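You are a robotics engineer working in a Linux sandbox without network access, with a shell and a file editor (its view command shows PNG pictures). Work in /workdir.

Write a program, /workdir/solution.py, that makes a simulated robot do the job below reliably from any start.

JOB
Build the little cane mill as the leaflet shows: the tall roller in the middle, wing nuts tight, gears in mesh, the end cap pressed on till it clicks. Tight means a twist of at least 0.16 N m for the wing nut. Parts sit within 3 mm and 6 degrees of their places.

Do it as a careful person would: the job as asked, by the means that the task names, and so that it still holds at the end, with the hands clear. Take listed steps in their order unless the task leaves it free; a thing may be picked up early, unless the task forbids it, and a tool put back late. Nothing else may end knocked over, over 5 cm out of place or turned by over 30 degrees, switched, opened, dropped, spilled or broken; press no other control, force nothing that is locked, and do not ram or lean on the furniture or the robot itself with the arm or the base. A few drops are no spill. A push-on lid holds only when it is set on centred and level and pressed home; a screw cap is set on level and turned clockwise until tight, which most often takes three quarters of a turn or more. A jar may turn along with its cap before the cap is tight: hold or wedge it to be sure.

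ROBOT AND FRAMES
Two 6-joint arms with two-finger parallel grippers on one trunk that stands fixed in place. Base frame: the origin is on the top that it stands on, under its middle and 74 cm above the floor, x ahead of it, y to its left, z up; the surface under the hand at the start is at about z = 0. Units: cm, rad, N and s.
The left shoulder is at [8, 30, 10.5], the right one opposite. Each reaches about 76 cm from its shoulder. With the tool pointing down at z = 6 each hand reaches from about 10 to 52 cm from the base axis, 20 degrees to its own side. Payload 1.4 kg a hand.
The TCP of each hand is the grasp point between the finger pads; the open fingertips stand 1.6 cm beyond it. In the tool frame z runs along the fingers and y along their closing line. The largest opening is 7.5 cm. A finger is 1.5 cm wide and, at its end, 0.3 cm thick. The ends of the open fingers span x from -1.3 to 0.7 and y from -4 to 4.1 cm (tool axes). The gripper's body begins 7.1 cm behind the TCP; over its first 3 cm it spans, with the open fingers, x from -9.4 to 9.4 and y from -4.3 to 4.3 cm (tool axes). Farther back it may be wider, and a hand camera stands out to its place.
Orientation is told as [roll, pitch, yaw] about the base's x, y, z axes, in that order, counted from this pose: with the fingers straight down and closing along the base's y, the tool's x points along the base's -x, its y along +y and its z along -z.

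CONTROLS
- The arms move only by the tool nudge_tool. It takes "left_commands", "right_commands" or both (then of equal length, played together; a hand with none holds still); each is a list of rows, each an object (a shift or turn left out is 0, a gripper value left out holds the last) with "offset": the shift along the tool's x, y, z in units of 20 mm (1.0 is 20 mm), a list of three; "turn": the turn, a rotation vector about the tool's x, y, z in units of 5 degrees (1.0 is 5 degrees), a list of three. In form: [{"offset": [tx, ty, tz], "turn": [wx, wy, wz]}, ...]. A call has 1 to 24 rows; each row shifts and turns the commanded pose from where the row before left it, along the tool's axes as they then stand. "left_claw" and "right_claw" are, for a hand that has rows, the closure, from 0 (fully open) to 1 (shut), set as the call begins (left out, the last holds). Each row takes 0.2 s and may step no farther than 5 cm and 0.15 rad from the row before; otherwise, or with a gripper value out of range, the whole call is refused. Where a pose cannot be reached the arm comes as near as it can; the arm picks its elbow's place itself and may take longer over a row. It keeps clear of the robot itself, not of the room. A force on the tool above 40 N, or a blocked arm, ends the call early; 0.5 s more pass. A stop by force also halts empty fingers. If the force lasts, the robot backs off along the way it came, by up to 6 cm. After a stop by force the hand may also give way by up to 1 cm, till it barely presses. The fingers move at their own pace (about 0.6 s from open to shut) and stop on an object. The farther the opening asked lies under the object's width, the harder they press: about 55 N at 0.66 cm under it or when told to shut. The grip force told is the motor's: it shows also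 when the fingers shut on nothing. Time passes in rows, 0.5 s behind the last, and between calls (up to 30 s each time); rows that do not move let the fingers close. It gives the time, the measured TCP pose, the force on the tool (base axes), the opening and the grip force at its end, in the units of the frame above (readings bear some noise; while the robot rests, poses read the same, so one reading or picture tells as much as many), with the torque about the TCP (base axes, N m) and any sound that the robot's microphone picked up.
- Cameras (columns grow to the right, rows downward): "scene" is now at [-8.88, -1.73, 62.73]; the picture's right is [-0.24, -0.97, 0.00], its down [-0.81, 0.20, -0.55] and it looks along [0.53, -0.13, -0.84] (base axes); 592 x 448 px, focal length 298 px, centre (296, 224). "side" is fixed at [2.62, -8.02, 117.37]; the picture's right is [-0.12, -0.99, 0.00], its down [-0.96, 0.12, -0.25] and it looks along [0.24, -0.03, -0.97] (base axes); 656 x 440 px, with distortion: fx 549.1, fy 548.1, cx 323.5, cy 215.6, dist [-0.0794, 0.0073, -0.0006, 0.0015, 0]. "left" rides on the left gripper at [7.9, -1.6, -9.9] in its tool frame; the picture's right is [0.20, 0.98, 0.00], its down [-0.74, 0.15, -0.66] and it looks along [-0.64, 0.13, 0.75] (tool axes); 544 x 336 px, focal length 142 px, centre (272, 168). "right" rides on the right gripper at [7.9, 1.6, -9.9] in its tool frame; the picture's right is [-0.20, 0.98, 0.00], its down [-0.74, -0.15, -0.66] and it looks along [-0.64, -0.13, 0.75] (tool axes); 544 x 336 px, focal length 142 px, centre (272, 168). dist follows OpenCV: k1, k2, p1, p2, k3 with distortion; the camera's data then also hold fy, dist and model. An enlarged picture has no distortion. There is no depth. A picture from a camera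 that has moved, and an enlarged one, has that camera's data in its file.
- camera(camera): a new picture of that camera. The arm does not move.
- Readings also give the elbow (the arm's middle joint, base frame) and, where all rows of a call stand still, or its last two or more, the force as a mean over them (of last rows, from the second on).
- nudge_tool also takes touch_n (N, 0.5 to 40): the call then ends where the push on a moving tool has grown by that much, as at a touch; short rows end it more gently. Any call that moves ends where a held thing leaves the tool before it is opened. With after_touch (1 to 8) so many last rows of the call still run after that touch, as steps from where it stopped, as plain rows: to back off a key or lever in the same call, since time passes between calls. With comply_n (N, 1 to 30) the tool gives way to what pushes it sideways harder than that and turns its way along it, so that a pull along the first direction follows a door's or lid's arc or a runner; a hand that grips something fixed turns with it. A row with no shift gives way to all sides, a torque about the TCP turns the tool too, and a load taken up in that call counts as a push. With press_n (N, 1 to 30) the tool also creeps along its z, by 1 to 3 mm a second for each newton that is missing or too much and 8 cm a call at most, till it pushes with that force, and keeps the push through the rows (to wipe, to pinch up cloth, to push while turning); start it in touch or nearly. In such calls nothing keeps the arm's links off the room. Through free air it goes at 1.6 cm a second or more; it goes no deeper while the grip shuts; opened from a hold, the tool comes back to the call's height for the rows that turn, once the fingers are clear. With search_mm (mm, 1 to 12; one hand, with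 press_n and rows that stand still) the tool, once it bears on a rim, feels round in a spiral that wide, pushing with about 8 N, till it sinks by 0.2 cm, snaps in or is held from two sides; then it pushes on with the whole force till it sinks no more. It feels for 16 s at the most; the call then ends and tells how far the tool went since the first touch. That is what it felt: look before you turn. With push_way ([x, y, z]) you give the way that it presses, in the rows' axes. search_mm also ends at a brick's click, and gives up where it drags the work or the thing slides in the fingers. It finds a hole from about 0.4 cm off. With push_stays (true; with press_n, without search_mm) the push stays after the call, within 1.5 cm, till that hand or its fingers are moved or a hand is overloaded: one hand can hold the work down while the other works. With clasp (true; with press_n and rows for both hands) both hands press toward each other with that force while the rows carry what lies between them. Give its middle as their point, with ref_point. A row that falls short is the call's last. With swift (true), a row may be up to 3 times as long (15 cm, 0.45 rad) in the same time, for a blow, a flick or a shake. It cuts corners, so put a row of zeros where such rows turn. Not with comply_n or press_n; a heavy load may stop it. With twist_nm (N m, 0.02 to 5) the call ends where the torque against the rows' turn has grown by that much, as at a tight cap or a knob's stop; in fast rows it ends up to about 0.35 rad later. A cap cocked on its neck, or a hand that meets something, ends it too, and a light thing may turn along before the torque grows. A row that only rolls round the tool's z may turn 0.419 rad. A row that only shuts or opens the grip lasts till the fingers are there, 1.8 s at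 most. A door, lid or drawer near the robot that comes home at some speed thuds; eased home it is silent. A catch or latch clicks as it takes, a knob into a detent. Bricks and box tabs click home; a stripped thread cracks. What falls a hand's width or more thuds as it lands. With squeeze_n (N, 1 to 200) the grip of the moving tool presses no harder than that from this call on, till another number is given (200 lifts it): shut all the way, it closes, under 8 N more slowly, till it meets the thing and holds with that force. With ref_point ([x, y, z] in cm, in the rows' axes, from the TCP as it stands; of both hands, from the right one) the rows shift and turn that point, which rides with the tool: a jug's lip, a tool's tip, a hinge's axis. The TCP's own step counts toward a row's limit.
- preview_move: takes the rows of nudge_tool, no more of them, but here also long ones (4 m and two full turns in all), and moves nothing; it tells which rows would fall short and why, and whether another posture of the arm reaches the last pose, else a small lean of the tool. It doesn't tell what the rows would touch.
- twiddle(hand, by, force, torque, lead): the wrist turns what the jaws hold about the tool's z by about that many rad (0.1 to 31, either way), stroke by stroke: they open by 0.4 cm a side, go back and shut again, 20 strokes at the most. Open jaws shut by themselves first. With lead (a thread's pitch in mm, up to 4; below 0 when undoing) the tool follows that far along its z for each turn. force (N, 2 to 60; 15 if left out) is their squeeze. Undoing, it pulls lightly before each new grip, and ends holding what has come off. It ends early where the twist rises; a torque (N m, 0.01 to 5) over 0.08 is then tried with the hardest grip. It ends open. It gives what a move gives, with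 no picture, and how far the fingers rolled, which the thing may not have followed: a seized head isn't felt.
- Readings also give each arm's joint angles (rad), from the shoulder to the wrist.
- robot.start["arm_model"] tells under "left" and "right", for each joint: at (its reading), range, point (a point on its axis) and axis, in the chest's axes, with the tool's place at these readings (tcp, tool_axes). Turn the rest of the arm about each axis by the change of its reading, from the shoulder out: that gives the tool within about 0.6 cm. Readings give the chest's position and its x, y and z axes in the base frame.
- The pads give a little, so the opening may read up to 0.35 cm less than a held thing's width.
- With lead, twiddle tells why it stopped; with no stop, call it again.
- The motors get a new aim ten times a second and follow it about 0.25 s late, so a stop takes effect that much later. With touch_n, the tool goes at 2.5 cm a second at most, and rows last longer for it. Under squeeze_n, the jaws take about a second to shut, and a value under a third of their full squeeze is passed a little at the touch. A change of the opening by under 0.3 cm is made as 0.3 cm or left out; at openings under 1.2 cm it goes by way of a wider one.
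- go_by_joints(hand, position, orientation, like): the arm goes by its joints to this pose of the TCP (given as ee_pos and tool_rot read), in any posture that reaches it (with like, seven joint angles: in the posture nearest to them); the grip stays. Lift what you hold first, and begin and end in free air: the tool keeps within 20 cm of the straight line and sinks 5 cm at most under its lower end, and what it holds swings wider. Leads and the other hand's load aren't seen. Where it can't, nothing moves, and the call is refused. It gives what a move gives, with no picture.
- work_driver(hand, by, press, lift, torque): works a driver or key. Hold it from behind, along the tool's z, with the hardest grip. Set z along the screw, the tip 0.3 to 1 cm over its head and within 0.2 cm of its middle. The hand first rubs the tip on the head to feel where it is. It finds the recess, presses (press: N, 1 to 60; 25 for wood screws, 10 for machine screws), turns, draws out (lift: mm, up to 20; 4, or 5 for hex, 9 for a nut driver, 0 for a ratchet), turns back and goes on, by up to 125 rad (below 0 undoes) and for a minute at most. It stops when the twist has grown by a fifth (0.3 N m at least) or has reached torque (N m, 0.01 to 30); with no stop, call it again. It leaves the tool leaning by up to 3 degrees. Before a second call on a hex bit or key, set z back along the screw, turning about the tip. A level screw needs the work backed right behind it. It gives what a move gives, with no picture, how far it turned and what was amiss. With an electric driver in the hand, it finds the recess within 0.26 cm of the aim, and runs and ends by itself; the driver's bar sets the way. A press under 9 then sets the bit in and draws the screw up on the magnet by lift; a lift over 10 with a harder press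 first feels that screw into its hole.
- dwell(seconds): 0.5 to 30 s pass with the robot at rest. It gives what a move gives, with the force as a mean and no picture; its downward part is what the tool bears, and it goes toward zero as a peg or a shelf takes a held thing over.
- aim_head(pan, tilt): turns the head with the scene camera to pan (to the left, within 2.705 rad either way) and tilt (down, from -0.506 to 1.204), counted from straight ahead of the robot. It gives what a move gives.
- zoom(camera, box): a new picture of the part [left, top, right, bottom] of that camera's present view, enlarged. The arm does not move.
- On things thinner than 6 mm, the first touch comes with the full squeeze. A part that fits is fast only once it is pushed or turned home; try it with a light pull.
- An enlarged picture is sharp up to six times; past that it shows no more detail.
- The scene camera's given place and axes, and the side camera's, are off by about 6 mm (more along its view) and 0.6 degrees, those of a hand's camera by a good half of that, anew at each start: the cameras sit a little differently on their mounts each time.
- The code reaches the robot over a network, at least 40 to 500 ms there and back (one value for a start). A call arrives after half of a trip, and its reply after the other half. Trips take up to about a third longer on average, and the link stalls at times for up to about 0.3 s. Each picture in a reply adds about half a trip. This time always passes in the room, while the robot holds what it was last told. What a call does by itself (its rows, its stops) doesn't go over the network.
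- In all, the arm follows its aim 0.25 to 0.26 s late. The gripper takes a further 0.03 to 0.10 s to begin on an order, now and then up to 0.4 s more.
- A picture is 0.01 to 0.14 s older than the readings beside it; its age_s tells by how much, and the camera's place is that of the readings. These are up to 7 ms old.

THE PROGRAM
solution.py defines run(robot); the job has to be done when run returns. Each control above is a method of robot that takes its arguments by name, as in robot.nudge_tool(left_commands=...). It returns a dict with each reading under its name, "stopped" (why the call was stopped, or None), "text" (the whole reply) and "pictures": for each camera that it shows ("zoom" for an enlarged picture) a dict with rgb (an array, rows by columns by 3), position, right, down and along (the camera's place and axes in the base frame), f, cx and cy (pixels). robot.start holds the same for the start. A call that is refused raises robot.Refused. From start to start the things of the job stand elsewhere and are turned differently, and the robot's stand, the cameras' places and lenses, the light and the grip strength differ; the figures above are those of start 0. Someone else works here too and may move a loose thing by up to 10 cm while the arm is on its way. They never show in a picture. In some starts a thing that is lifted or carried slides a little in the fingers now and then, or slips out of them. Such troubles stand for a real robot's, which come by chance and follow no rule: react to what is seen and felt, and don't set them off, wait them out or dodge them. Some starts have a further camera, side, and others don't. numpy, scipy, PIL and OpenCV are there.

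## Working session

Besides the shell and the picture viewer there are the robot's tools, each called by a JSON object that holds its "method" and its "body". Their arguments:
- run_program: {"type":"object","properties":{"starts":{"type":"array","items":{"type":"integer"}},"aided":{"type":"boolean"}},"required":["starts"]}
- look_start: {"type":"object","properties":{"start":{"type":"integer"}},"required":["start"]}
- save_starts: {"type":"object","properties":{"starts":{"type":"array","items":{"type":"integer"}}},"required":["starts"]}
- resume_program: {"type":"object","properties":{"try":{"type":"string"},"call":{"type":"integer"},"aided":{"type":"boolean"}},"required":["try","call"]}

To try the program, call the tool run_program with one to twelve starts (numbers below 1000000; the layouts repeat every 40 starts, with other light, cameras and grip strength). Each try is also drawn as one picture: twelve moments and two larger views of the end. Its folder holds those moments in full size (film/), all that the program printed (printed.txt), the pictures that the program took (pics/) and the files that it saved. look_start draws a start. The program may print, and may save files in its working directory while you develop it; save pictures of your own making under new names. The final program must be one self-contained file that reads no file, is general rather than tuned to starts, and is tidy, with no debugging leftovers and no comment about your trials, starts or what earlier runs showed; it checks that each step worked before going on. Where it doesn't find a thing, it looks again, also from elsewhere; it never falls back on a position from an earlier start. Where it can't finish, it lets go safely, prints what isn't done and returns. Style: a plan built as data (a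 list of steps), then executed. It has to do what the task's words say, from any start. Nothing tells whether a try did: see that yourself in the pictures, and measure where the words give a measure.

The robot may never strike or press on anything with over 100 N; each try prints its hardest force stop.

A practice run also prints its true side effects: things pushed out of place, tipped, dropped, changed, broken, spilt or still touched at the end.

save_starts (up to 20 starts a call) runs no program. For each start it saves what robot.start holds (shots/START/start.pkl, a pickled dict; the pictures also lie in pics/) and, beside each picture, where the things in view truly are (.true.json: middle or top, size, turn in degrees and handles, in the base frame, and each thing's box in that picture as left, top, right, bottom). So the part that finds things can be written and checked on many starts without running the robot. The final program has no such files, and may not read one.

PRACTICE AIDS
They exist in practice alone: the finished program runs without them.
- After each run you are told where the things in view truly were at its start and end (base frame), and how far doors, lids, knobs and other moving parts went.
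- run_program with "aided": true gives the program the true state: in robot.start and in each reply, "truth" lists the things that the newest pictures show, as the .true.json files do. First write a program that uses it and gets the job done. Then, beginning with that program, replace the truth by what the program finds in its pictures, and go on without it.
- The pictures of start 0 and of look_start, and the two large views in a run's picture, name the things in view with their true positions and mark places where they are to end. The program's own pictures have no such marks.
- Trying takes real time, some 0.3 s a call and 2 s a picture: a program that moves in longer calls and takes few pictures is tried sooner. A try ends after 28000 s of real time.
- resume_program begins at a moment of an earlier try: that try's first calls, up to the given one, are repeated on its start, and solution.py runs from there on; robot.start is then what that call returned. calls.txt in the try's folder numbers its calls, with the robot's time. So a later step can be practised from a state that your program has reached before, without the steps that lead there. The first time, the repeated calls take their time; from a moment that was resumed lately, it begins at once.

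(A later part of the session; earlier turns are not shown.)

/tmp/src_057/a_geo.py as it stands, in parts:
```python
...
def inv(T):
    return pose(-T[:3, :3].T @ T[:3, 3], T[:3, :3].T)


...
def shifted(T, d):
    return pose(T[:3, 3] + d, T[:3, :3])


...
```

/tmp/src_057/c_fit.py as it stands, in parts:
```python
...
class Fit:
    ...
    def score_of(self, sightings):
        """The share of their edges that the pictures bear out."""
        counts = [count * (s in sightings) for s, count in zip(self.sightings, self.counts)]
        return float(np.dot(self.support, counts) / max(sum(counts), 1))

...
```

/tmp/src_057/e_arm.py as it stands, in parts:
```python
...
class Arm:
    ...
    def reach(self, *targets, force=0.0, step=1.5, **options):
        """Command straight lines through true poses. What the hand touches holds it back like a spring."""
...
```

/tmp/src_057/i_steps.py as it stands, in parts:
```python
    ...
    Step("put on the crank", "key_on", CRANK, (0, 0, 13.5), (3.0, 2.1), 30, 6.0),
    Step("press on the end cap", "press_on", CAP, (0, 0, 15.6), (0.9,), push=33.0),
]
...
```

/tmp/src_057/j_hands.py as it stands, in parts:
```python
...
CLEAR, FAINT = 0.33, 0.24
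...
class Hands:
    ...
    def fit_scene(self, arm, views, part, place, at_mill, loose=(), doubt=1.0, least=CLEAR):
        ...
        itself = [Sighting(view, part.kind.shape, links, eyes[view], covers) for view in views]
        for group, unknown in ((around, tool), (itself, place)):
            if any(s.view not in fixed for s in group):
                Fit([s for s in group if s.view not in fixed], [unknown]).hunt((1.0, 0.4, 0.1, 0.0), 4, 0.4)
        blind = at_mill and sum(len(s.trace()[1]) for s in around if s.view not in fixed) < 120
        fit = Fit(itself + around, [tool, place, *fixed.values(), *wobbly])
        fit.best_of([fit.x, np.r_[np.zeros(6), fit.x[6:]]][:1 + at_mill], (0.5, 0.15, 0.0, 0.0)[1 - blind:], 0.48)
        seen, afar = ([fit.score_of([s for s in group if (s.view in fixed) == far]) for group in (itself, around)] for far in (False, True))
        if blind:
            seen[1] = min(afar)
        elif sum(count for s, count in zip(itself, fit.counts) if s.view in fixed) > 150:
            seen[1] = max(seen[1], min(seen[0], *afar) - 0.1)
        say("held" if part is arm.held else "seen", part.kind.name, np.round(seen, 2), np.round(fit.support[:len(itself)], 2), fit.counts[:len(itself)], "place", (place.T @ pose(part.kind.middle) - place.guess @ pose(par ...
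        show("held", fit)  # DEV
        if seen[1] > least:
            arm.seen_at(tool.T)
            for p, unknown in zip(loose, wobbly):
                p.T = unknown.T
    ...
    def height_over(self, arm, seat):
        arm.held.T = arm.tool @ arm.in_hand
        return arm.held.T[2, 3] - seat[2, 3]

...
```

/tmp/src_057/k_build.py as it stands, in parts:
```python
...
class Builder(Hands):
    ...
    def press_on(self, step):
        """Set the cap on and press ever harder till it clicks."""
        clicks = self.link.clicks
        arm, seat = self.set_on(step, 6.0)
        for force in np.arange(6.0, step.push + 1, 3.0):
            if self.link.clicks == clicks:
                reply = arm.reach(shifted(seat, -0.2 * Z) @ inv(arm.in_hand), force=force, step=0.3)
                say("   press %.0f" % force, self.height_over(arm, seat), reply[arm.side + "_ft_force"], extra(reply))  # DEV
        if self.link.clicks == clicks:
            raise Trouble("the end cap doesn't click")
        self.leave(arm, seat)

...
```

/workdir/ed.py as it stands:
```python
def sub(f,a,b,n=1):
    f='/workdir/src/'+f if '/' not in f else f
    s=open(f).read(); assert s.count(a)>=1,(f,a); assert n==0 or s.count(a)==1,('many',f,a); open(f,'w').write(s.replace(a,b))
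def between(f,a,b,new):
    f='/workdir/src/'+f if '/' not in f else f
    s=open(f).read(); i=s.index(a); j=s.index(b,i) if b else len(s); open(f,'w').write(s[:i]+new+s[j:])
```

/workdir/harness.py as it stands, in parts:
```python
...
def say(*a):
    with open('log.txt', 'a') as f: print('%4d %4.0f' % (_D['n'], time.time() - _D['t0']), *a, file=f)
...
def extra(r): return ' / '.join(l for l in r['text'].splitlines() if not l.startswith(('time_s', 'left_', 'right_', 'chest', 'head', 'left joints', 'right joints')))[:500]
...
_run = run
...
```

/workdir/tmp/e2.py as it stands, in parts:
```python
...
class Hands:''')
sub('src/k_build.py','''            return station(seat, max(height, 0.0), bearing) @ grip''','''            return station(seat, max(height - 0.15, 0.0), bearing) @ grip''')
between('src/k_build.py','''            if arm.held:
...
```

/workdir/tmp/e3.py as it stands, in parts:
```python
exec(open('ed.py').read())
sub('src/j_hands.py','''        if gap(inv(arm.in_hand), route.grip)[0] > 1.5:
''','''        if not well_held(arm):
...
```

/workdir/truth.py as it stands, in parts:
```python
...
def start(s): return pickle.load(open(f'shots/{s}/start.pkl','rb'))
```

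{"method": "run_program", "body": {"starts": [9,252], "aided": true}}

```text
start 9: the program ran to its end; ended at 249 s after 158 calls; force stops 1, the hardest at 42 N; side effects: none; picture: runs/058_start9/film.png
truly, at the start (base frame, cm): bronze bush middle [34.8, 29.7, 2.4], turned -54.0 degrees; side roller middle [48.4, 31.6, 7.1], turned 162.0 degrees; iron gear middle [49.6, -32.6, 2.4], turned 169.0 degrees; bronze bush middle [22.3, 9.4, 2.4], turned 118.0 degrees; king roller middle [46.5, 8.0, 8.9], turned -90.0 degrees; iron gear middle [46.5, -41.0, 2.4], turned -90.0 degrees; bronze bush middle [24.5, 23.3, 2.4], turned -9.0 degrees; side roller middle [52.3, 18.6, 7.1], turned -52.0 degrees; iron gear middle [42.2, -55.0, 2.4], turned 140.0 degrees; spacer tube middle [27.0, 16.0, 5.0], turned -90.0 degrees; spacer tube middle [27.0, 8.0, 5.0], turned -90.0 degrees; bridge plate middle [47.5, -12.0, 2.5], turned -90.0 degrees; mill crank middle [33.3, -38.1, 4.7], turned 131.0 degrees; wing nut middle [18.1, -24.4, 1.1], turned 159.0 degrees; wing nut middle [21.7, -43.0, 2.3], turned 86.0 degrees; end cap middle [17.2, -44.4, 0.8], turned 114.0 degrees
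truly, at the end (base frame, cm): bronze bush middle [34.8, 29.7, 2.4], turned -54.0 degrees; side roller middle [48.4, 31.6, 7.1], turned 162.0 degrees; iron gear middle [49.6, -32.6, 2.4], turned 169.0 degrees; bronze bush middle [22.3, 9.4, 2.4], turned 118.0 degrees; king roller middle [46.5, 8.0, 8.9], turned -90.0 degrees; bronze bush middle [24.5, 23.3, 2.4], turned -9.0 degrees; side roller middle [52.3, 18.6, 7.1], turned -52.0 degrees; iron gear middle [42.2, -55.0, 2.4], turned 140.0 degrees; spacer tube middle [27.0, 16.0, 5.0], turned -90.0 degrees; spacer tube middle [27.0, 8.0, 5.0], turned -90.0 degrees; bridge plate middle [47.5, -12.0, 2.5], turned -90.0 degrees; mill crank middle [33.3, -38.1, 4.7], turned 131.0 degrees; wing nut middle [18.1, -24.4, 1.1], turned 159.0 degrees; wing nut middle [21.7, -43.0, 2.3], turned 86.0 degrees; end cap middle [20.1, -16.6, 2.0], turned -127.0 degrees; mill foot middle [31.3, -12.0, 7.7], turned -90.0 degrees

start 252: the program ran to its end; ended at 235 s after 177 calls; force stops 1, the hardest at 42 N; side effects: none; picture: runs/058_start252/film.png
truly, at the start (base frame, cm): bronze bush middle [42.2, 37.4, 2.4], turned 11.0 degrees; side roller middle [52.6, 51.5, 2.3], turned 0.0 degrees; iron gear middle [47.8, -23.1, 2.4], turned 115.0 degrees; bronze bush middle [22.5, 33.2, 2.4], turned 130.0 degrees; king roller middle [46.5, 18.0, 8.9], turned -90.0 degrees; iron gear middle [38.1, -42.7, 2.4], turned 34.0 degrees; bronze bush middle [32.1, 16.4, 2.4], turned -12.0 degrees; side roller middle [51.3, 29.0, 7.1], turned 48.0 degrees; iron gear middle [46.5, -40.0, 2.4], turned -90.0 degrees; spacer tube middle [27.0, 26.0, 5.0], turned -90.0 degrees; spacer tube middle [27.0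, 18.0, 5.0], turned -90.0 degrees; bridge plate middle [47.5, -2.0, 2.5], turned -90.0 degrees; mill crank middle [35.2, -25.2, 4.7], turned -115.0 degrees; wing nut middle [18.6, -18.7, 1.3], turned 174.0 degrees; wing nut middle [24.4, -29.8, 2.3], turned -168.0 degrees; end cap middle [29.2, -40.0, 2.0], turned 165.0 degrees
truly, at the end (base frame, cm): bronze bush middle [42.2, 37.4, 2.4], turned 11.0 degrees; side roller middle [52.6, 51.5, 2.3], turned 0.0 degrees; iron gear middle [47.8, -23.1, 2.4], turned 115.0 degrees; bronze bush middle [22.5, 33.2, 2.4], turned 130.0 degrees; king roller middle [46.5, 18.0, 8.9], turned -90.0 degrees; iron gear middle [38.1, -42.7, 2.4], turned 34.0 degrees; bronze bush middle [32.1, 16.4, 2.4], turned -12.0 degrees; side roller middle [51.3, 29.0, 7.1], turned 48.0 degrees; iron gear middle [46.5, -40.0, 2.4], turned -90.0 degrees; spacer tube middle [27.0, 26.0, 5.0], turned -90.0 degrees; spacer tube middle [27.0, 18.0, 5.0], turned -90.0 degrees; bridge plate middle [47.5, -2.0, 2.5], turned -90.0 degrees; mill crank middle [35.2, -25.2, 4.7], turned -115.0 degrees; wing nut middle [18.6, -18.8, 1.3], turned 174.0 degrees; wing nut middle [24.4, -29.8, 2.3], turned -168.0 degrees; end cap middle [20.7, -6.4, 2.0], turned -15.0 degrees
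```

```bash
cd /workdir; for d in runs/058*; do echo == $d; grep -A70 "route press" $d/log.txt | cut -c1-200; done
```

```text
== runs/058_start252
 113  246 route press on the end cap right 1.7 [ -3.33 -37.97   0.73] tilt 0 w 2.20 lean 0 [0.   0.12 2.  ]
 120  256 sight end cap [0.64 0.66 0.73] [256, 260, 80] part [0.   0.01 0.  ] tool [-0.03  0.02 -0.04]
 123  259 at grip None [-0.   -0.   -0.01] open 4.00/4.00 [0.5, -1.2, 0.8]
 124  261 gripped 2.09 of 2.20 51.0 [0.0, 0.0, -0.3]
 125  264 lifted [0.1, -0.9, -2.6] 2.09 [-0.   -0.01  3.08] [-0.02  0.07  0.21 -0.28  0.   -0.02]
 128  266 held end cap [0.54 0.  ] [0.54 0.57 0.71] [150, 139, 49] place [-0.1   0.03  0.06] [ 0.12 -0.24  0.02] tool [0.03 0.07 0.05] 0.1
 133  285 held end cap [0.58 0.  ] [0.58 0.   0.59] [148, 0, 87] place [ 0.02  0.   -0.03] [-0.22  0.6   0.02] tool [ 0.06  0.09 -0.01] 0.0
 133  285 CK over press on the end cap
 134  288    down 0 [-0.02  0.07  0.94] [ 0.12  0.16 -0.16] [-1.5, -0.6, 0.5] 
 135  289    down 0 [-0.06  0.07 -0.07] [ 0.12  0.16 -0.04] [-0.6, -0.5, -0.1] 
 136  292    down 3 [-0.11  0.1  -0.19] [ 0.43  0.42 -0.14] [-1.4, -1.7, 1.7] 
 139  296 held end cap [0.59 0.  ] [0.59 0.   0.58] [147, 0, 63] place [ 0.  0. -0.] [0.1  0.02 0.  ] tool [ 0.05  0.13 -0.  ] 0.0
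 140  301 press 6 -0.22 [0.4, 1.0, 8.5] 
 141  304 press 9 -0.23 [0.2, 2.5, 10.1] 
 144  308 held end cap [0.59 0.  ] [0.59 0.   0.58] [147, 0, 64] place [-0.  0. -0.] [0.03 0.01 0.  ] tool [ 0.06  0.14 -0.  ] 0.0
 144  308    slid [-0.  0.  0.] [0.03 0.01 0.  ]
 145  313 press 12 -0.26 [0.5, 2.1, 14.3] 
 146  317 press 15 -0.31 [-0.3, -2.3, 18.2] 
 147  322 press 18 -0.31 [-0.8, -2.0, 20.6] 
 150  326 held end cap [0.55 0.  ] [0.55 0.   0.57] [116, 0, 66] place [ 0.01  0.   -0.02] [0.11 0.14 0.01] tool [ 0.14  0.18 -0.02] 0.1
 150  326    slid [0.   0.01 0.02] [0.11 0.14 0.01]
 151  332 press 21 -0.40 [-1.0, 0.1, 24.2] 
 152  337 press 24 -0.46 [-0.1, 0.0, 24.8] 
 153  343 press 27 -0.58 [0.8, -1.8, 24.5] 
 156  347 held end cap [0.53 0.  ] [0.53 0.   0.16] [118, 0, 46] place [ 0.02  0.   -0.04] [ 0.64 -0.29  0.  ] tool [ 0.07  0.13 -0.  ] 0.0
 156  347    slid [0.01 0.03 0.04] [ 0.64 -0.29  0.  ]
 157  354 press 30 -0.68 [0.7, -1.6, 26.0] 
 158  360 press 33 -0.76 [1.3, -1.0, 27.3] 
 159  366 press 36 -0.79 [1.8, 0.2, 29.6] 
 162  371 held end cap [0.53 0.  ] [0.53 0.   0.11] [119, 0, 41] place [ 0.02  0.01 -0.06] [ 1.21 -0.12  0.01] tool [ 0.04  0.09 -0.  ] 0.0
 162  371    slid [0.01 0.04 0.06] [ 1.21 -0.12  0.01]
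 163  381 press 39 -0.86 [4.4, -0.2, 36.1] 
 164  387 press 42 -0.88 [3.5, -0.7, 34.2] 
 165  392 press 45 -0.94 [3.1, -1.9, 36.2] 
 168  397 held end cap [0.51 0.  ] [0.51 0.   0.08] [121, 0, 35] place [ 0.01  0.   -0.13] [ 1.07 -0.1  -0.  ] tool [-0.05  0.09  0.01] 0.0
 168  397    slid [0.   0.02 0.13] [ 1.07 -0.1  -0.  ]
 169  405 press 48 -1.12 [3.7, -1.5, 35.5] 
 170  416 press 51 -1.28 [2.5, -0.5, 35.4] 
 171  426 press 54 -0.73 [-0.2, -2.1, 13.3] stops so far: 1, the hardest at 42 N / stopped in row 3 (right hand): the force on the tool passed its limit at 42 N (the readings are from after the stop);
 174  431 held end cap [0.45 0.  ] [0.45 0.   0.49] [117, 0, 60] place [-0.04 -0.03 -0.36] [-0.13  0.65 -0.05] tool [ 0.2   0.02 -0.04] 0.0
 174  431    slid [-0.04 -0.05  0.36] [-0.13  0.65 -0.05]
 176  446 opened [ 0.07  0.62 -0.03] [-1.72  0.17  0.04]
 177  452 END
== runs/058_start9
 104  251 route press on the end cap right 1.6 [-15.29 -32.35  -0.44] tilt 1 w 2.20 lean 1 [0.   0.12 2.  ]
 109  259 sight end cap [0.68 0.   0.  ] [257, 0, 0] part [ 0.01 -0.03 -0.01] tool [-0.04  0.15  0.04]
 114  264 at grip None [-0.1  -0.03 -0.01] open 2.84/2.80 [-0.9, -0.6, 1.0]
 115  266 gripped 2.09 of 2.20 59.3 [0.2, -0.1, 0.4]
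 116  269 lifted [-0.1, 0.1, -1.6] 2.09 [ 0.02 -0.04  3.1 ] [-0.04  0.17  0.09 -0.26 -0.   -0.04]
 119  272 held end cap [0.64 0.  ] [0.64 0.   0.  ] [157, 0, 0] place [0.03 0.02 0.01] [ 0.33 -0.27  0.02] tool [-0. -0. -0.] 0.0
 124  289 held end cap [0.61 0.  ] [0.61 0.   0.49] [155, 0, 12] place [-0.01 -0.    0.02] [-0.09  0.11 -0.  ] tool [-0.03  0.04 -0.01] 0.0
 124  289 CK over press on the end cap
 125  291    down 0 [ 0.04 -0.15  0.89] [-0.14  0.05 -0.31] [0.3, 0.0, 0.9] 
 126  293    down 0 [ 0.04 -0.11 -0.14] [-0.04 -0.01 -0.31] [-0.9, -0.9, -0.1] 
 127  296    down 3 [ 0.08 -0.08 -0.17] [ 0.11  0.23 -0.42] [-1.6, 0.1, 4.2] 
 130  302 held end cap [0.63 0.  ] [0.63 0.   0.63] [156, 0, 20] place [ 0.    0.   -0.01] [ 0.07 -0.09  0.  ] tool [ 0.01 -0.01  0.  ] 0.0
 131  306 press 6 -0.20 [0.1, 0.1, 12.0] 
 132  310 press 9 -0.20 [-0.5, 0.8, 12.2] 
 135  316 held end cap [0.63 0.  ] [0.63 0.   0.64] [156, 0, 17] place [ 0. -0. -0.] [ 0.04  0.01 -0.  ] tool [0.03 0.01 0.01] 0.0
 135  316    slid [-0.  0.  0.] [ 0.04  0.01 -0.  ]
 136  321 press 12 -0.21 [-0.8, -0.1, 16.2] 
 137  326 press 15 -0.25 [0.9, 1.5, 21.9] 
 138  331 press 18 -0.27 [0.2, 2.1, 24.1] 
 141  338 held end cap [0.63 0.  ] [0.63 0.   0.68] [156, 0, 15] place [ 0. -0. -0.] [ 0.15  0.02 -0.  ] tool [ 0.1  -0.02  0.02] 0.0
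 141  338    slid [-0.  0.  0.] [ 0.15  0.02 -0.  ]
 142  344 press 21 -0.29 [1.1, 0.9, 24.9] 
 143  350 press 24 -0.43 [1.1, 1.6, 26.9] 
 144  356 press 27 -0.48 [1.8, 0.7, 27.2] 
 147  363 held end cap [0.62 0.  ] [0.62 0.   0.19] [144, 0, 14] place [ 0. -0. -0.] [ 0.41 -0.   -0.  ] tool [0.08 0.1  0.01] 0.0
 147  363    slid [-0.    0.01  0.  ] [ 0.41 -0.   -0.  ]
 148  370 press 30 -0.55 [-1.1, -1.5, 30.7] 
 149  376 press 33 -0.55 [0.8, 1.1, 29.3] 
 150  384 press 36 -0.59 [-0.5, 3.4, 37.4] 
 153  391 held end cap [0.62 0.  ] [0.62 0.   0.07] [145, 0, 20] place [ 0.    0.   -0.01] [ 0.9  -0.06 -0.  ] tool [ 0.01  0.06 -0.  ] 0.0
 153  391    slid [0.   0.02 0.01] [ 0.9  -0.06 -0.  ]
 154  399 press 39 -0.60 [0.9, 2.1, 37.2] 
 155  405 press 42 -0.20 [-0.6, 0.0, 14.5] stops so far: 1, the hardest at 42 N / stopped in row 2 (right hand): the force on the tool passed its limit at 42 N (the readings are from after the stop); 
 157  412 opened [-0.31  0.02  0.4 ] [-0.11 -0.52 -0.02]
 158  414 END
```

```bash
cd /workdir && export OMP_NUM_THREADS=1 OPENBLAS_NUM_THREADS=1 && python3 - <<'EOF'
from ed import *
between('src/k_build.py', '        for force in np.arange(6.0, step.push + 1, 3.0):', '        if self.link.clicks == clicks:\n            raise', '''        for force in np.arange(6.0, step.push + 1, 3.0):
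            reply = arm.reach(shifted(seat, -0.2 * Z) @ inv(arm.in_hand), force=force, step=0.3)
            say("   press %.0f" % force, self.height_over(arm, seat), reply[arm.side + "_ft_force"], extra(reply))  # DEV
            if self.link.clicks > clicks or reply["stopped"]:
                break
''')
sub('src/i_steps.py', 'push=33.0', 'push=48.0')
sub('src/j_hands.py', '''        if blind:
            seen[1] = min(afar)''', '''        if seen[0] > CLEAR:
            seen[0] = max(seen[0], fit.score_of(itself))
        if blind:
            seen[1] = min(afar)''')
EOF
grep -n "def press_on" -A14 src/k_build.py; cat ed.py; cat > exp/noside.py <<'EOF'
def experiment(robot):
    robot.start = dict(robot.start, pictures={k: v for k, v in robot.start['pictures'].items() if k != 'side'})
    _run(robot)
EOF
python3 build.py dev exp/noside.py; grep -n '"side"' src/*.py
```

```text
69:    def press_on(self, step):
70-        """Set the cap on and press ever harder till it clicks."""
71-        clicks = self.link.clicks
72-        arm, seat = self.set_on(step, 6.0)
73-        for force in np.arange(6.0, step.push + 1, 3.0):
74-            reply = arm.reach(shifted(seat, -0.2 * Z) @ inv(arm.in_hand), force=force, step=0.3)
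75-            say("   press %.0f" % force, self.height_over(arm, seat), reply[arm.side + "_ft_force"], extra(reply))  # DEV
76-            if self.link.clicks > clicks or reply["stopped"]:
77-                break
78-        if self.link.clicks == clicks:
79-            raise Trouble("the end cap doesn't click")
80-        self.leave(arm, seat)
81-
82-    def over_shaft(self, seat, roller, height):
83-        """The seat, moved to where the roller's shaft is seen at that height."""
def sub(f,a,b,n=1):
    f='/workdir/src/'+f if '/' not in f else f
    s=open(f).read(); assert s.count(a)>=1,(f,a); assert n==0 or s.count(a)==1,('many',f,a); open(f,'w').write(s.replace(a,b))
def between(f,a,b,new):
    f='/workdir/src/'+f if '/' not in f else f
    s=open(f).read(); i=s.index(a); j=s.index(b,i) if b else len(s); open(f,'w').write(s[:i]+new+s[j:])
3003 lines
```

{"method": "run_program", "body": {"starts": [312,313,316,319,285,293,314,295], "aided": true}}

```text
start 312: the program ran to its end; ended at 1780 s after 1047 calls; force stops 0; side effects: none; picture: runs/059_start312/film.png
truly, at the start (base frame, cm): bronze bush middle [50.2, 24.9, 2.4], turned -139.0 degrees; side roller middle [51.3, 41.4, 2.3], turned 0.0 degrees; iron gear middle [47.2, -39.2, 2.4], turned 161.0 degrees; bronze bush middle [22.7, 21.0, 2.4], turned 141.0 degrees; king roller middle [46.5, 8.0, 8.9], turned -90.0 degrees; iron gear middle [34.8, -55.4, 2.4], turned 128.0 degrees; bronze bush middle [34.0, 20.4, 2.4], turned 98.0 degrees; side roller middle [40.8, 29.3, 7.1], turned 43.0 degrees; iron gear middle [48.1, -58.1, 1.9], turned 144.0 degrees; spacer tube middle [27.0, 16.0, 5.0], turned -90.0 degrees; spacer tube middle [27.0, 8.0, 5.0], turned -90.0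 degrees; bridge plate middle [47.5, -12.0, 2.5], turned -90.0 degrees; mill crank middle [40.2, -37.6, 4.7], turned 94.0 degrees; wing nut middle [21.4, -29.2, 2.3], turned 53.0 degrees; wing nut middle [23.6, -44.0, 2.3], turned 53.0 degrees; end cap middle [30.0, -44.9, 2.0], turned -36.0 degrees
truly, at the end (base frame, cm): bronze bush middle [32.5, -7.0, 3.5], turned -170.0 degrees; side roller middle [32.5, -7.0, 8.5], turned -47.0 degrees; iron gear middle [32.6, -7.0, 13.5], turned -165.0 degrees; bronze bush middle [32.6, -17.0, 3.5], turned 4.0 degrees; king roller middle [32.6, -12.0, 10.2], turned -30.0 degrees; iron gear middle [32.6, -12.0, 13.5], turned 150.0 degrees; bronze bush middle [32.5, -12.0, 3.5], turned 58.0 degrees; side roller middle [32.6, -17.0, 8.5], turned -13.0 degrees; iron gear middle [32.6, -17.0, 13.5], turned 166.0 degrees; spacer tube middle [32.5, -1.2, 7.5], turned -120.0 degrees; spacer tube middle [32.6, -22.8, 7.5], turned -134.0 degrees; bridge plate middle [32.6, -12.0, 11.8], turned -90.0 degrees; mill crank middle [38.6, -8.5, 17.8], turned 30.0 degrees; wing nut middle [32.5, -1.2, 13.3], turned 48.0 degrees; wing nut middle [32.5, -22.8, 13.3], turned 36.0 degrees; end cap middle [32.7, -11.9, 17.5], turned -5.0 degrees
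The mill is built.

start 313: the program ran to its end; ended at 1661 s after 1149 calls; force stops 0; side effects: none; picture: runs/059_start313/film.png
truly, at the start (base frame, cm): bronze bush middle [44.9, 29.8, 2.4], turned 74.0 degrees; side roller middle [52.2, 28.1, 7.1], turned -37.0 degrees; iron gear middle [43.4, -33.8, 2.4], turned -29.0 degrees; bronze bush middle [21.3, 15.1, 2.4], turned -131.0 degrees; king roller middle [58.1, 13.6, 2.5], turned 124.0 degrees; iron gear middle [48.6, -59.2, 1.2], turned -177.0 degrees; bronze bush middle [44.6, 4.0, 2.4], turned 178.0 degrees; side roller middle [46.5, 17.0, 7.2], turned -90.0 degrees; iron gear middle [42.9, -44.8, 2.4], turned -84.0 degrees; spacer tube middle [27.0, 16.0, 5.0], turned -90.0 degrees; spacer tube middle [27.0, 8.0, 5.0], turned -90.0 degrees; bridge plate middle [47.5, -12.0, 2.5], turned -90.0 degrees; mill crank middle [36.5, -40.7, 4.7], turned -90.0 degrees; wing nut middle [25.4, -31.7, 2.3], turned -53.0 degrees; wing nut middle [18.0, -44.6, 1.1], turned 17.0 degrees; end cap middle [27.3, -51.9, 2.0], turned -177.0 degrees
truly, at the end (base frame, cm): bronze bush middle [32.6, -16.9, 3.5], turned 28.0 degrees; side roller middle [32.5, -7.0, 8.5], turned -112.0 degrees; iron gear middle [32.6, -12.0, 13.5], turned -25.0 degrees; bronze bush middle [32.5, -12.0, 3.5], turned 166.0 degrees; king roller middle [32.6, -12.0, 10.2], turned 31.0 degrees; iron gear middle [32.5, -6.9, 13.5], turned -112.0 degrees; bronze bush middle [32.5, -7.0, 3.5], turned -168.0 degrees; side roller middle [32.6, -17.0, 8.5], turned -106.0 degrees; iron gear middle [32.6, -17.0, 13.5], turned -46.0 degrees; spacer tube middle [32.6, -1.1, 7.5], turned -87.0 degrees; spacer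 tube middle [32.5, -22.8, 7.5], turned -132.0 degrees; bridge plate middle [32.6, -12.0, 11.8], turned -90.0 degrees; mill crank middle [38.5, -8.5, 17.8], turned 31.0 degrees; wing nut middle [32.5, -1.1, 13.3], turned -119.0 degrees; wing nut middle [32.5, -22.7, 13.3], turned -55.0 degrees; end cap middle [32.6, -11.9, 17.5], turned -102.0 degrees
The mill is built.

start 316: the program ran to its end; ended at 1810 s after 1128 calls; force stops 0; side effects: none; picture: runs/059_start316/film.png
truly, at the start (base frame, cm): bronze bush middle [39.6, 17.8, 2.4], turned 177.0 degrees; side roller middle [61.6, 21.8, 2.3], turned 90.0 degrees; iron gear middle [46.5, -42.0, 2.4], turned -90.0 degrees; bronze bush middle [27.3, -6.1, 2.4], turned -169.0 degrees; king roller middle [59.9, 3.7, 2.3], turned -50.0 degrees; iron gear middle [34.0, -47.4, 2.4], turned -177.0 degrees; bronze bush middle [20.6, 11.5, 2.4], turned -39.0 degrees; side roller middle [58.4, 13.3, 2.3], turned 128.0 degrees; iron gear middle [49.3, -62.9, 2.4], turned -76.0 degrees; spacer tube middle [27.0, 6.0, 5.0], turned -90.0 degrees; spacer tube middle [27.0, -2.0, 5.0], turned -90.0 degrees; bridge plate middle [47.5, -22.0, 2.5], turned -90.0 degrees; mill crank middle [37.5, -63.4, 4.4], turned -72.0 degrees; wing nut middle [25.5, -38.1, 2.3], turned 159.0 degrees; wing nut middle [27.6, -55.5, 2.3], turned 179.0 degrees; end cap middle [18.4, -61.8, 0.8], turned -40.0 degrees
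truly, at the end (base frame, cm): bronze bush middle [32.5, -27.0, 3.5], turned 44.0 degrees; side roller middle [32.5, -27.0, 8.5], turned 107.0 degrees; iron gear middle [32.4, -27.0, 13.5], turned -76.0 degrees; bronze bush middle [32.5, -22.0, 3.5], turned 110.0 degrees; king roller middle [32.5, -22.0, 10.2], turned 151.0 degrees; iron gear middle [32.5, -22.0, 13.5], turned -149.0 degrees; bronze bush middle [32.5, -17.0, 3.5], turned -99.0 degrees; side roller middle [32.4, -16.9, 8.5], turned -13.0 degrees; iron gear middle [32.4, -16.9, 13.5], turned -15.0 degrees; spacer tube middle [32.5, -11.1, 7.5], turned -120.0 degrees; spacer tube middle [32.6, -32.8, 7.5], turned -146.0 degrees; bridge plate middle [32.5, -21.9, 11.8], turned -90.0 degrees; mill crank middle [38.4, -18.4, 17.8], turned 31.0 degrees; wing nut middle [32.5, -11.2, 13.3], turned 49.0 degrees; wing nut middle [32.5, -32.8, 13.3], turned -177.0 degrees; end cap middle [32.6, -22.0, 17.5], turned -8.0 degrees
The mill is built.

start 319: the program ran to its end; ended at 13 s after 8 calls; force stops 0; side effects: none; picture: runs/059_start319/film.png
truly, at the start (base frame, cm): bronze bush middle [33.8, 17.7, 2.4], turned 5.0 degrees; side roller middle [45.9, 22.9, 5.9], turned -147.0 degrees; iron gear middle [47.1, -41.3, 2.4], turned 46.0 degrees; bronze bush middle [20.3, -14.1, 2.4], turned 67.0 degrees; king roller middle [46.5, -2.0, 8.9], turned -90.0 degrees; iron gear middle [32.5, -67.0, 2.1], turned 1.0 degrees; bronze bush middle [41.9, -26.5, 2.4], turned -21.0 degrees; side roller middle [59.2, 9.0, 2.3], turned -111.0 degrees; iron gear middle [47.5, -68.4, 1.9], turned 6.0 degrees; spacer tube middle [27.0, 6.0, 5.0], turned -90.0 degrees; spacer tube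 middle [27.0, -2.0, 5.0], turned -90.0 degrees; bridge plate middle [47.5, -22.0, 2.5], turned -90.0 degrees; mill crank middle [32.7, -50.2, 4.7], turned -93.0 degrees; wing nut middle [17.3, -20.5, 1.1], turned 157.0 degrees; wing nut middle [18.8, -49.9, 1.1], turned -118.0 degrees; end cap middle [25.2, -58.9, 2.0], turned 33.0 degrees
truly, at the end (base frame, cm): bronze bush middle [33.8, 17.7, 2.4], turned 5.0 degrees; side roller middle [45.9, 22.9, 5.9], turned -147.0 degrees; iron gear middle [47.1, -41.3, 2.4], turned 46.0 degrees; bronze bush middle [20.3, -14.1, 2.4], turned 67.0 degrees; king roller middle [46.5, -2.0, 8.9], turned -90.0 degrees; iron gear middle [32.5, -67.0, 2.1], turned 1.0 degrees; bronze bush middle [41.9, -26.5, 2.4], turned -21.0 degrees; side roller middle [59.2, 9.0, 2.3], turned -111.0 degrees; iron gear middle [47.5, -68.4, 1.9], turned 6.0 degrees; spacer tube middle [27.0, 6.0, 5.0], turned -90.0 degrees; spacer tube middle [27.0, -2.0, 5.0], turned -90.0 degrees; bridge plate middle [47.5, -22.0, 2.5], turned -90.0 degrees; mill crank middle [32.7, -50.2, 4.7], turned -93.0 degrees; wing nut middle [17.3, -20.5, 1.1], turned 157.0 degrees; wing nut middle [18.8, -49.9, 1.1], turned -118.0 degrees; end cap middle [25.2, -58.9, 2.0], turned 33.0 degrees
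Stopped: the mill's foot can't be made out. Not done: put in the middle bush; put in the right bush; put in the left bush; put in the tall roller; put in the right roller; put in the left roller; put on the right spacer; put on the left spacer; put on the bridge; start the right wing nut; tighten the right wing nut; start the left wing nut; tighten the left wing nut; put on the middle gear; mesh the right gear; mesh the left gear; put on the crank; press on the end cap.

start 285: the program ran to its end; ended at 1791 s after 1177 calls; force stops 0; side effects: none; picture: runs/059_start285/film.png
truly, at the start (base frame, cm): bronze bush middle [35.1, 28.0, 2.4], turned -100.0 degrees; side roller middle [51.7, 27.0, 7.1], turned -35.0 degrees; iron gear middle [48.0, -30.3, 2.4], turned -99.0 degrees; bronze bush middle [19.0, -5.6, 1.2], turned -169.0 degrees; king roller middle [46.5, 8.0, 8.9], turned -90.0 degrees; iron gear middle [45.7, -38.8, 2.4], turned -61.0 degrees; bronze bush middle [37.3, 19.2, 2.4], turned -107.0 degrees; side roller middle [57.2, 15.2, 2.8], turned 56.0 degrees; iron gear middle [43.8, -50.4, 2.4], turned 57.0 degrees; spacer tube middle [27.0, 16.0, 5.0], turned -90.0 degrees; spacer tube middle [27.0, 8.0, 5.0], turned -90.0 degrees; bridge plate middle [47.5, -12.0, 2.5], turned -90.0 degrees; mill crank middle [36.5, -40.7, 4.7], turned -90.0 degrees; wing nut middle [17.0, -12.4, 0.8], turned -75.0 degrees; end cap middle [16.6, -48.2, 0.8], turned 19.0 degrees; mill foot middle [31.2, -12.0, 7.7], turned -90.0 degrees
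truly, at the end (base frame, cm): bronze bush middle [32.5, -7.0, 3.5], turned -159.0 degrees; side roller middle [32.5, -16.9, 8.5], turned -47.0 degrees; iron gear middle [32.4, -7.0, 13.5], turned -135.0 degrees; bronze bush middle [32.5, -12.0, 3.5], turned -133.0 degrees; king roller middle [32.6, -12.0, 10.2], turned 150.0 degrees; iron gear middle [32.6, -12.0, 13.5], turned 30.0 degrees; bronze bush middle [32.5, -16.9, 3.5], turned 151.0 degrees; side roller middle [32.4, -7.0, 8.5], turned -132.0 degrees; iron gear middle [32.5, -16.9, 13.5], turned 135.0 degrees; spacer tube middle [32.5, -1.2, 7.5], turned 139.0 degrees; spacer tube middle [32.5, -22.8, 7.5], turned -131.0 degrees; bridge plate middle [32.5, -12.0, 11.8], turned -90.0 degrees; mill crank middle [38.6, -8.5, 17.8], turned 30.0 degrees; wing nut middle [32.5, -1.2, 13.3], turned 44.0 degrees; wing nut middle [32.5, -22.8, 13.3], turned 121.0 degrees; end cap middle [32.7, -11.9, 17.5], turned -22.0 degrees
The mill is built.

start 293: the program ran to its end; ended at 1776 s after 1184 calls; force stops 0; side effects: none; picture: runs/059_start293/film.png
truly, at the start (base frame, cm): bronze bush middle [38.6, 16.3, 2.4], turned -69.0 degrees; side roller middle [45.4, 21.6, 7.1], turned 119.0 degrees; iron gear middle [50.1, -43.2, 2.4], turned 178.0 degrees; bronze bush middle [17.9, -13.6, 1.2], turned -156.0 degrees; king roller middle [46.5, -2.0, 8.9], turned -90.0 degrees; iron gear middle [38.4, -69.7, 1.2], turned -104.0 degrees; bronze bush middle [21.9, 11.5, 2.4], turned 98.0 degrees; side roller middle [51.7, 16.3, 3.5], turned -27.0 degrees; iron gear middle [46.9, -64.1, 2.4], turned -87.0 degrees; spacer tube middle [27.0, 6.0, 5.0], turned -90.0 degrees; spacer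 tube middle [27.0, -2.0, 5.0], turned -90.0 degrees; bridge plate middle [47.5, -22.0, 2.5], turned -90.0 degrees; mill crank middle [36.2, -53.0, 4.7], turned -118.0 degrees; wing nut middle [16.9, -45.3, 0.9], turned 128.0 degrees; wing nut middle [23.7, -56.2, 2.3], turned 171.0 degrees; end cap middle [27.5, -63.1, 2.0], turned -64.0 degrees
truly, at the end (base frame, cm): bronze bush middle [32.5, -17.0, 3.5], turned 175.0 degrees; side roller middle [32.6, -27.0, 8.5], turned 78.0 degrees; iron gear middle [32.6, -22.0, 13.5], turned -90.0 degrees; bronze bush middle [32.5, -22.0, 3.5], turned -174.0 degrees; king roller middle [32.5, -22.0, 10.2], turned -90.0 degrees; iron gear middle [32.6, -27.0, 13.5], turned -44.0 degrees; bronze bush middle [32.6, -27.0, 3.5], turned 34.0 degrees; side roller middle [32.5, -17.0, 8.5], turned -166.0 degrees; iron gear middle [32.5, -17.0, 13.5], turned 16.0 degrees; spacer tube middle [32.6, -11.2, 7.5], turned -121.0 degrees; spacer tube middle [32.5, -32.8, 7.5], turned -148.0 degrees; bridge plate middle [32.6, -22.0, 11.8], turned -90.0 degrees; mill crank middle [38.6, -18.6, 17.8], turned 30.0 degrees; wing nut middle [32.5, -11.2, 13.3], turned -39.0 degrees; wing nut middle [32.5, -32.8, 13.3], turned 92.0 degrees; end cap middle [32.6, -22.0, 17.5], turned -5.0 degrees
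The mill is built.

start 314: the program ran to its end; ended at 1690 s after 1011 calls; force stops 0; side effects: none; picture: runs/059_start314/film.png
truly, at the start (base frame, cm): bronze bush middle [29.1, 34.1, 2.4], turned -49.0 degrees; side roller middle [41.9, 35.5, 7.1], turned 97.0 degrees; iron gear middle [41.5, -27.0, 2.4], turned -90.0 degrees; bronze bush middle [36.6, 29.6, 2.4], turned 38.0 degrees; king roller middle [41.5, 13.0, 8.9], turned -90.0 degrees; iron gear middle [43.5, -40.5, 2.4], turned 157.0 degrees; bronze bush middle [27.8, 10.6, 2.4], turned 170.0 degrees; side roller middle [47.4, 22.7, 7.1], turned -147.0 degrees; iron gear middle [34.3, -49.2, 2.4], turned 61.0 degrees; spacer tube middle [22.0, 21.0, 5.0], turned -90.0 degrees; spacer tube middle [22.0, 13.0, 5.0], turned -90.0 degrees; bridge plate middle [42.5, -7.0, 2.5], turned -90.0 degrees; mill crank middle [38.8, -33.4, 4.7], turned -1.0 degrees; wing nut middle [13.1, -20.5, 1.1], turned 54.0 degrees; wing nut middle [11.9, -42.1, 0.9], turned 84.0 degrees; end cap middle [21.6, -46.7, 2.0], turned 145.0 degrees
truly, at the end (base frame, cm): bronze bush middle [27.5, -6.9, 3.5], turned -123.0 degrees; side roller middle [27.5, -11.9, 8.5], turned -13.0 degrees; iron gear middle [27.5, -6.9, 13.5], turned -30.0 degrees; bronze bush middle [27.5, -2.0, 3.5], turned -8.0 degrees; king roller middle [27.5, -6.9, 10.2], turned 90.0 degrees; iron gear middle [27.5, -2.0, 13.5], turned -164.0 degrees; bronze bush middle [27.5, -12.0, 3.5], turned 151.0 degrees; side roller middle [27.5, -2.0, 8.5], turned 137.0 degrees; iron gear middle [27.6, -11.9, 13.5], turned 105.0 degrees; spacer tube middle [27.6, 3.8, 7.5], turned -135.0 degrees; spacer tube middle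 [27.5, -17.8, 7.5], turned -135.0 degrees; bridge plate middle [27.5, -7.0, 11.8], turned -90.0 degrees; mill crank middle [33.5, -3.5, 17.8], turned 30.0 degrees; wing nut middle [27.5, -17.8, 13.3], turned -35.0 degrees; wing nut middle [27.5, 3.8, 13.3], turned 137.0 degrees; end cap middle [27.6, -6.9, 17.5], turned -95.0 degrees
The mill is built.

start 295: the program ran to its end; ended at 2598 s after 1525 calls; force stops 0; side effects: none; picture: runs/059_start295/film.png
truly, at the start (base frame, cm): bronze bush middle [46.2, 33.0, 1.2], turned -63.0 degrees; side roller middle [36.8, 26.6, 7.1], turned -157.0 degrees; iron gear middle [46.5, -32.0, 2.4], turned -90.0 degrees; bronze bush middle [18.8, 12.3, 1.2], turned 14.0 degrees; king roller middle [46.5, 8.0, 8.9], turned -90.0 degrees; iron gear middle [35.9, -57.2, 2.1], turned 25.0 degrees; bronze bush middle [27.4, 20.0, 2.4], turned -2.0 degrees; side roller middle [46.5, 17.0, 7.2], turned -90.0 degrees; iron gear middle [44.9, -58.6, 1.8], turned 161.0 degrees; spacer tube middle [27.0, 16.0, 5.0], turned -90.0 degrees; spacer tube middle [27.0, 8.0, 5.0], turned -90.0 degrees; bridge plate middle [47.5, -12.0, 2.5], turned -90.0 degrees; mill crank middle [36.5, -40.7, 4.7], turned -90.0 degrees; wing nut middle [17.1, -23.0, 0.9], turned 94.0 degrees; wing nut middle [24.8, -57.4, 1.1], turned -18.0 degrees; end cap middle [23.7, -49.3, 2.0], turned -31.0 degrees
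truly, at the end (base frame, cm): bronze bush middle [32.5, -7.0, 3.5], turned -77.0 degrees; side roller middle [32.5, -7.1, 8.5], turned 133.0 degrees; iron gear middle [32.6, -12.0, 13.5], turned -89.0 degrees; bronze bush middle [32.5, -12.0, 3.5], turned 3.0 degrees; king roller middle [32.6, -12.0, 10.2], turned -149.0 degrees; iron gear middle [32.6, -17.0, 13.5], turned 134.0 degrees; bronze bush middle [32.5, -17.0, 3.5], turned -108.0 degrees; side roller middle [32.6, -17.0, 8.5], turned -105.0 degrees; iron gear middle [32.5, -7.1, 13.5], turned -106.0 degrees; spacer tube middle [32.5, -1.2, 7.5], turned 137.0 degrees; spacer tube middle [32.6, -22.8, 7.5], turned -132.0 degrees; bridge plate middle [32.5, -12.0, 11.8], turned -90.0 degrees; mill crank middle [38.5, -8.5, 17.8], turned 31.0 degrees; wing nut middle [32.5, -1.2, 13.3], turned -128.0 degrees; wing nut middle [32.5, -22.8, 13.3], turned -57.0 degrees; end cap middle [32.6, -12.0, 17.5], turned 40.0 degrees
The mill is built.
```

```bash
cd /workdir; for d in runs/059*; do echo "== $d: $(cat $d/printed.txt | tail -2 | cut -c1-200)"; grep -E "TROUBLE|GAVE|END" $d/log.txt | cut -c1-200; done; python3 tmp/weak.py 059 | grep -v strokes
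```

```text
== runs/059_start285: The mill is built.
 400 1120 TROUBLE the side roller is no longer where it was 
1177 4203 END
== runs/059_start293: The mill is built.
 804 2698 TROUBLE the wing nut slipped out of the fingers 
1184 4172 END
== runs/059_start295: The mill is built.
 236  663 TROUBLE the bush slipped out of the fingers 
 745 2383 TROUBLE the wing nut is no longer where it was 
 787 2471 TROUBLE the wing nut is no longer where it was 
 869 2836 TROUBLE the wing nut is no longer where it was 
 910 2922 TROUBLE the wing nut is no longer where it was 
1019 3248 TROUBLE the wing nut is no longer where it was 
1067 3437 TROUBLE the wing nut slipped out of the fingers 
1359 4565 TROUBLE the right arm fell short of its way (stopped in row 6 (right hand): the held thing left the tool; the commanded pose is now the measured one) 
1409 4742 TROUBLE the right arm fell short of its way (stopped in row 14 (right hand): the held thing left the tool; the commanded pose is now the measured one) 
1525 5148 END
== runs/059_start312: The mill is built.
 856 3271 TROUBLE the gear is no longer where it was 
 883 3377 TROUBLE the gear is no longer where it was 
 912 3490 TROUBLE the gear is no longer where it was 
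1047 3963 END
== runs/059_start313: The mill is built.
 204  623 TROUBLE the bush is no longer where it was 
1021 3555 TROUBLE the end cap is no longer where it was 
1149 3986 END
== runs/059_start314: The mill is built.
1011 4012 END
== runs/059_start316: The mill is built.
 289  904 TROUBLE the bush is no longer where it was 
1128 4158 END
== runs/059_start319: Stopped: the mill's foot can't be made out. Not done: put in the middle bush; put in the right bush; put in the left bush; put in the tall roller; put in the right roller; put in the left roller; put 
   8   14 GAVE UP Traceback (most recent call last):
   8   14 END
== 059_start285
    put in the left roller : routes 3
    put on the left spacer : lined 2, force 12
    start the left wing nut : shove 3
    press on the end cap : press 15
== 059_start293
    start the left wing nut : routes 3
    press on the end cap : press 27
== 059_start295
    put in the right bush : routes 3
    start the left wing nut : routes 5, shove 3
    put on the crank : routes 5
    press on the end cap : press 9
== 059_start312
    put in the left roller : lined 2
    mesh the left gear : routes 4
    press on the end cap : press 12
== 059_start313
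    put in the left bush : routes 3
    mesh the left gear : routes 3
    press on the end cap : press 24
== 059_start314
    start the left wing nut : routes 3
    press on the end cap : press 12
== 059_start316
    put in the left bush : routes 3
    put in the right roller : lined 2, routes 3
    press on the end cap : press 12
== 059_start319
```

```bash
cd /workdir && ls runs/059_start319/pics; cat runs/059_start319/log.txt | cut -c1-200 | tail -12; python3 mont.py 2>&1 | tail -3; cat mont.py; cat tmp/rep.py | head -40
```

```text
000_left.json
000_left.png
000_right.json
000_right.png
000_scene.json
000_scene.png
000_side.json
000_side.png
007_zoom.json
007_zoom.png
008_zoom.json
008_zoom.png
009_zoom.json
009_zoom.png
010_zoom.json
010_zoom.png
   8   14 GAVE UP Traceback (most recent call last):
  File "solution.py", line 2929, in run
    builder.get_ready()
    ~~~~~~~~~~~~~~~~~^^
  File "solution.py", line 2804, in get_ready
    self.eyes.find_mill()
    ~~~~~~~~~~~~~~~~~~~^^
  File "solution.py", line 1635, in find_mill
    raise Trouble("the mill's foot can't be made out")
<run_path>.Trouble: the mill's foot can't be made out

   8   14 END
    mont(sys.argv[4:],sys.argv[1],int(sys.argv[2]),float(sys.argv[3]))
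                      ~~~~~~~~^^^
IndexError: list index out of range
import sys, cv2, numpy as np
def mont(files,out,cols=2,scale=1.0):
    ims=[cv2.imread(f) if isinstance(f,str) else f for f in files]
    ims=[cv2.resize(i,None,fx=scale,fy=scale,interpolation=cv2.INTER_CUBIC if scale>1 else cv2.INTER_AREA) for i in ims]
    h=max(i.shape[0] for i in ims); w=max(i.shape[1] for i in ims)
    rows=(len(ims)+cols-1)//cols
    M=np.zeros((rows*h,cols*w,3),np.uint8)
    for k,i in enumerate(ims):
        M[k//cols*h:k//cols*h+i.shape[0],k%cols*w:k%cols*w+i.shape[1]]=i
    cv2.imwrite(out,M)
if __name__=='__main__':
    mont(sys.argv[4:],sys.argv[1],int(sys.argv[2]),float(sys.argv[3]))
# helpers to replay saved pictures
import json
def picture(run,n):
    calls=[int(l.split()[0]) for l in open(run+'/calls.txt') if l.split()[-1]=='zoom']
    pics=sorted(glob.glob(run+'/pics/*_zoom.png'),key=lambda f:int(os.path.basename(f).split('_')[0])); f=pics[calls.index(n)]
    p=json.load(open(f[:-3]+'json')); p['rgb']=cv2.imread(f)[...,::-1].copy(); return p
def put_arm(arm,p,opening=7.5):
    T=camera_pose(p)@inv(arm.first_mount)
    arm.link.last=dict(arm.link.last); arm.link.last[arm.side+'_ee_pos']=T[:3,3]
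    arm.link.last[arm.side+'_tool_rot']=Rotation.from_matrix(T[:3,:3]@TOOL_DOWN.T).as_euler('xyz'); arm.link.last[arm.side+'_grip_width']=opening
def cal_calls(run,side):
    return sorted({int(l.split()[0]) for l in open(run+'/log.txt') if ' cal '+side in l})
```

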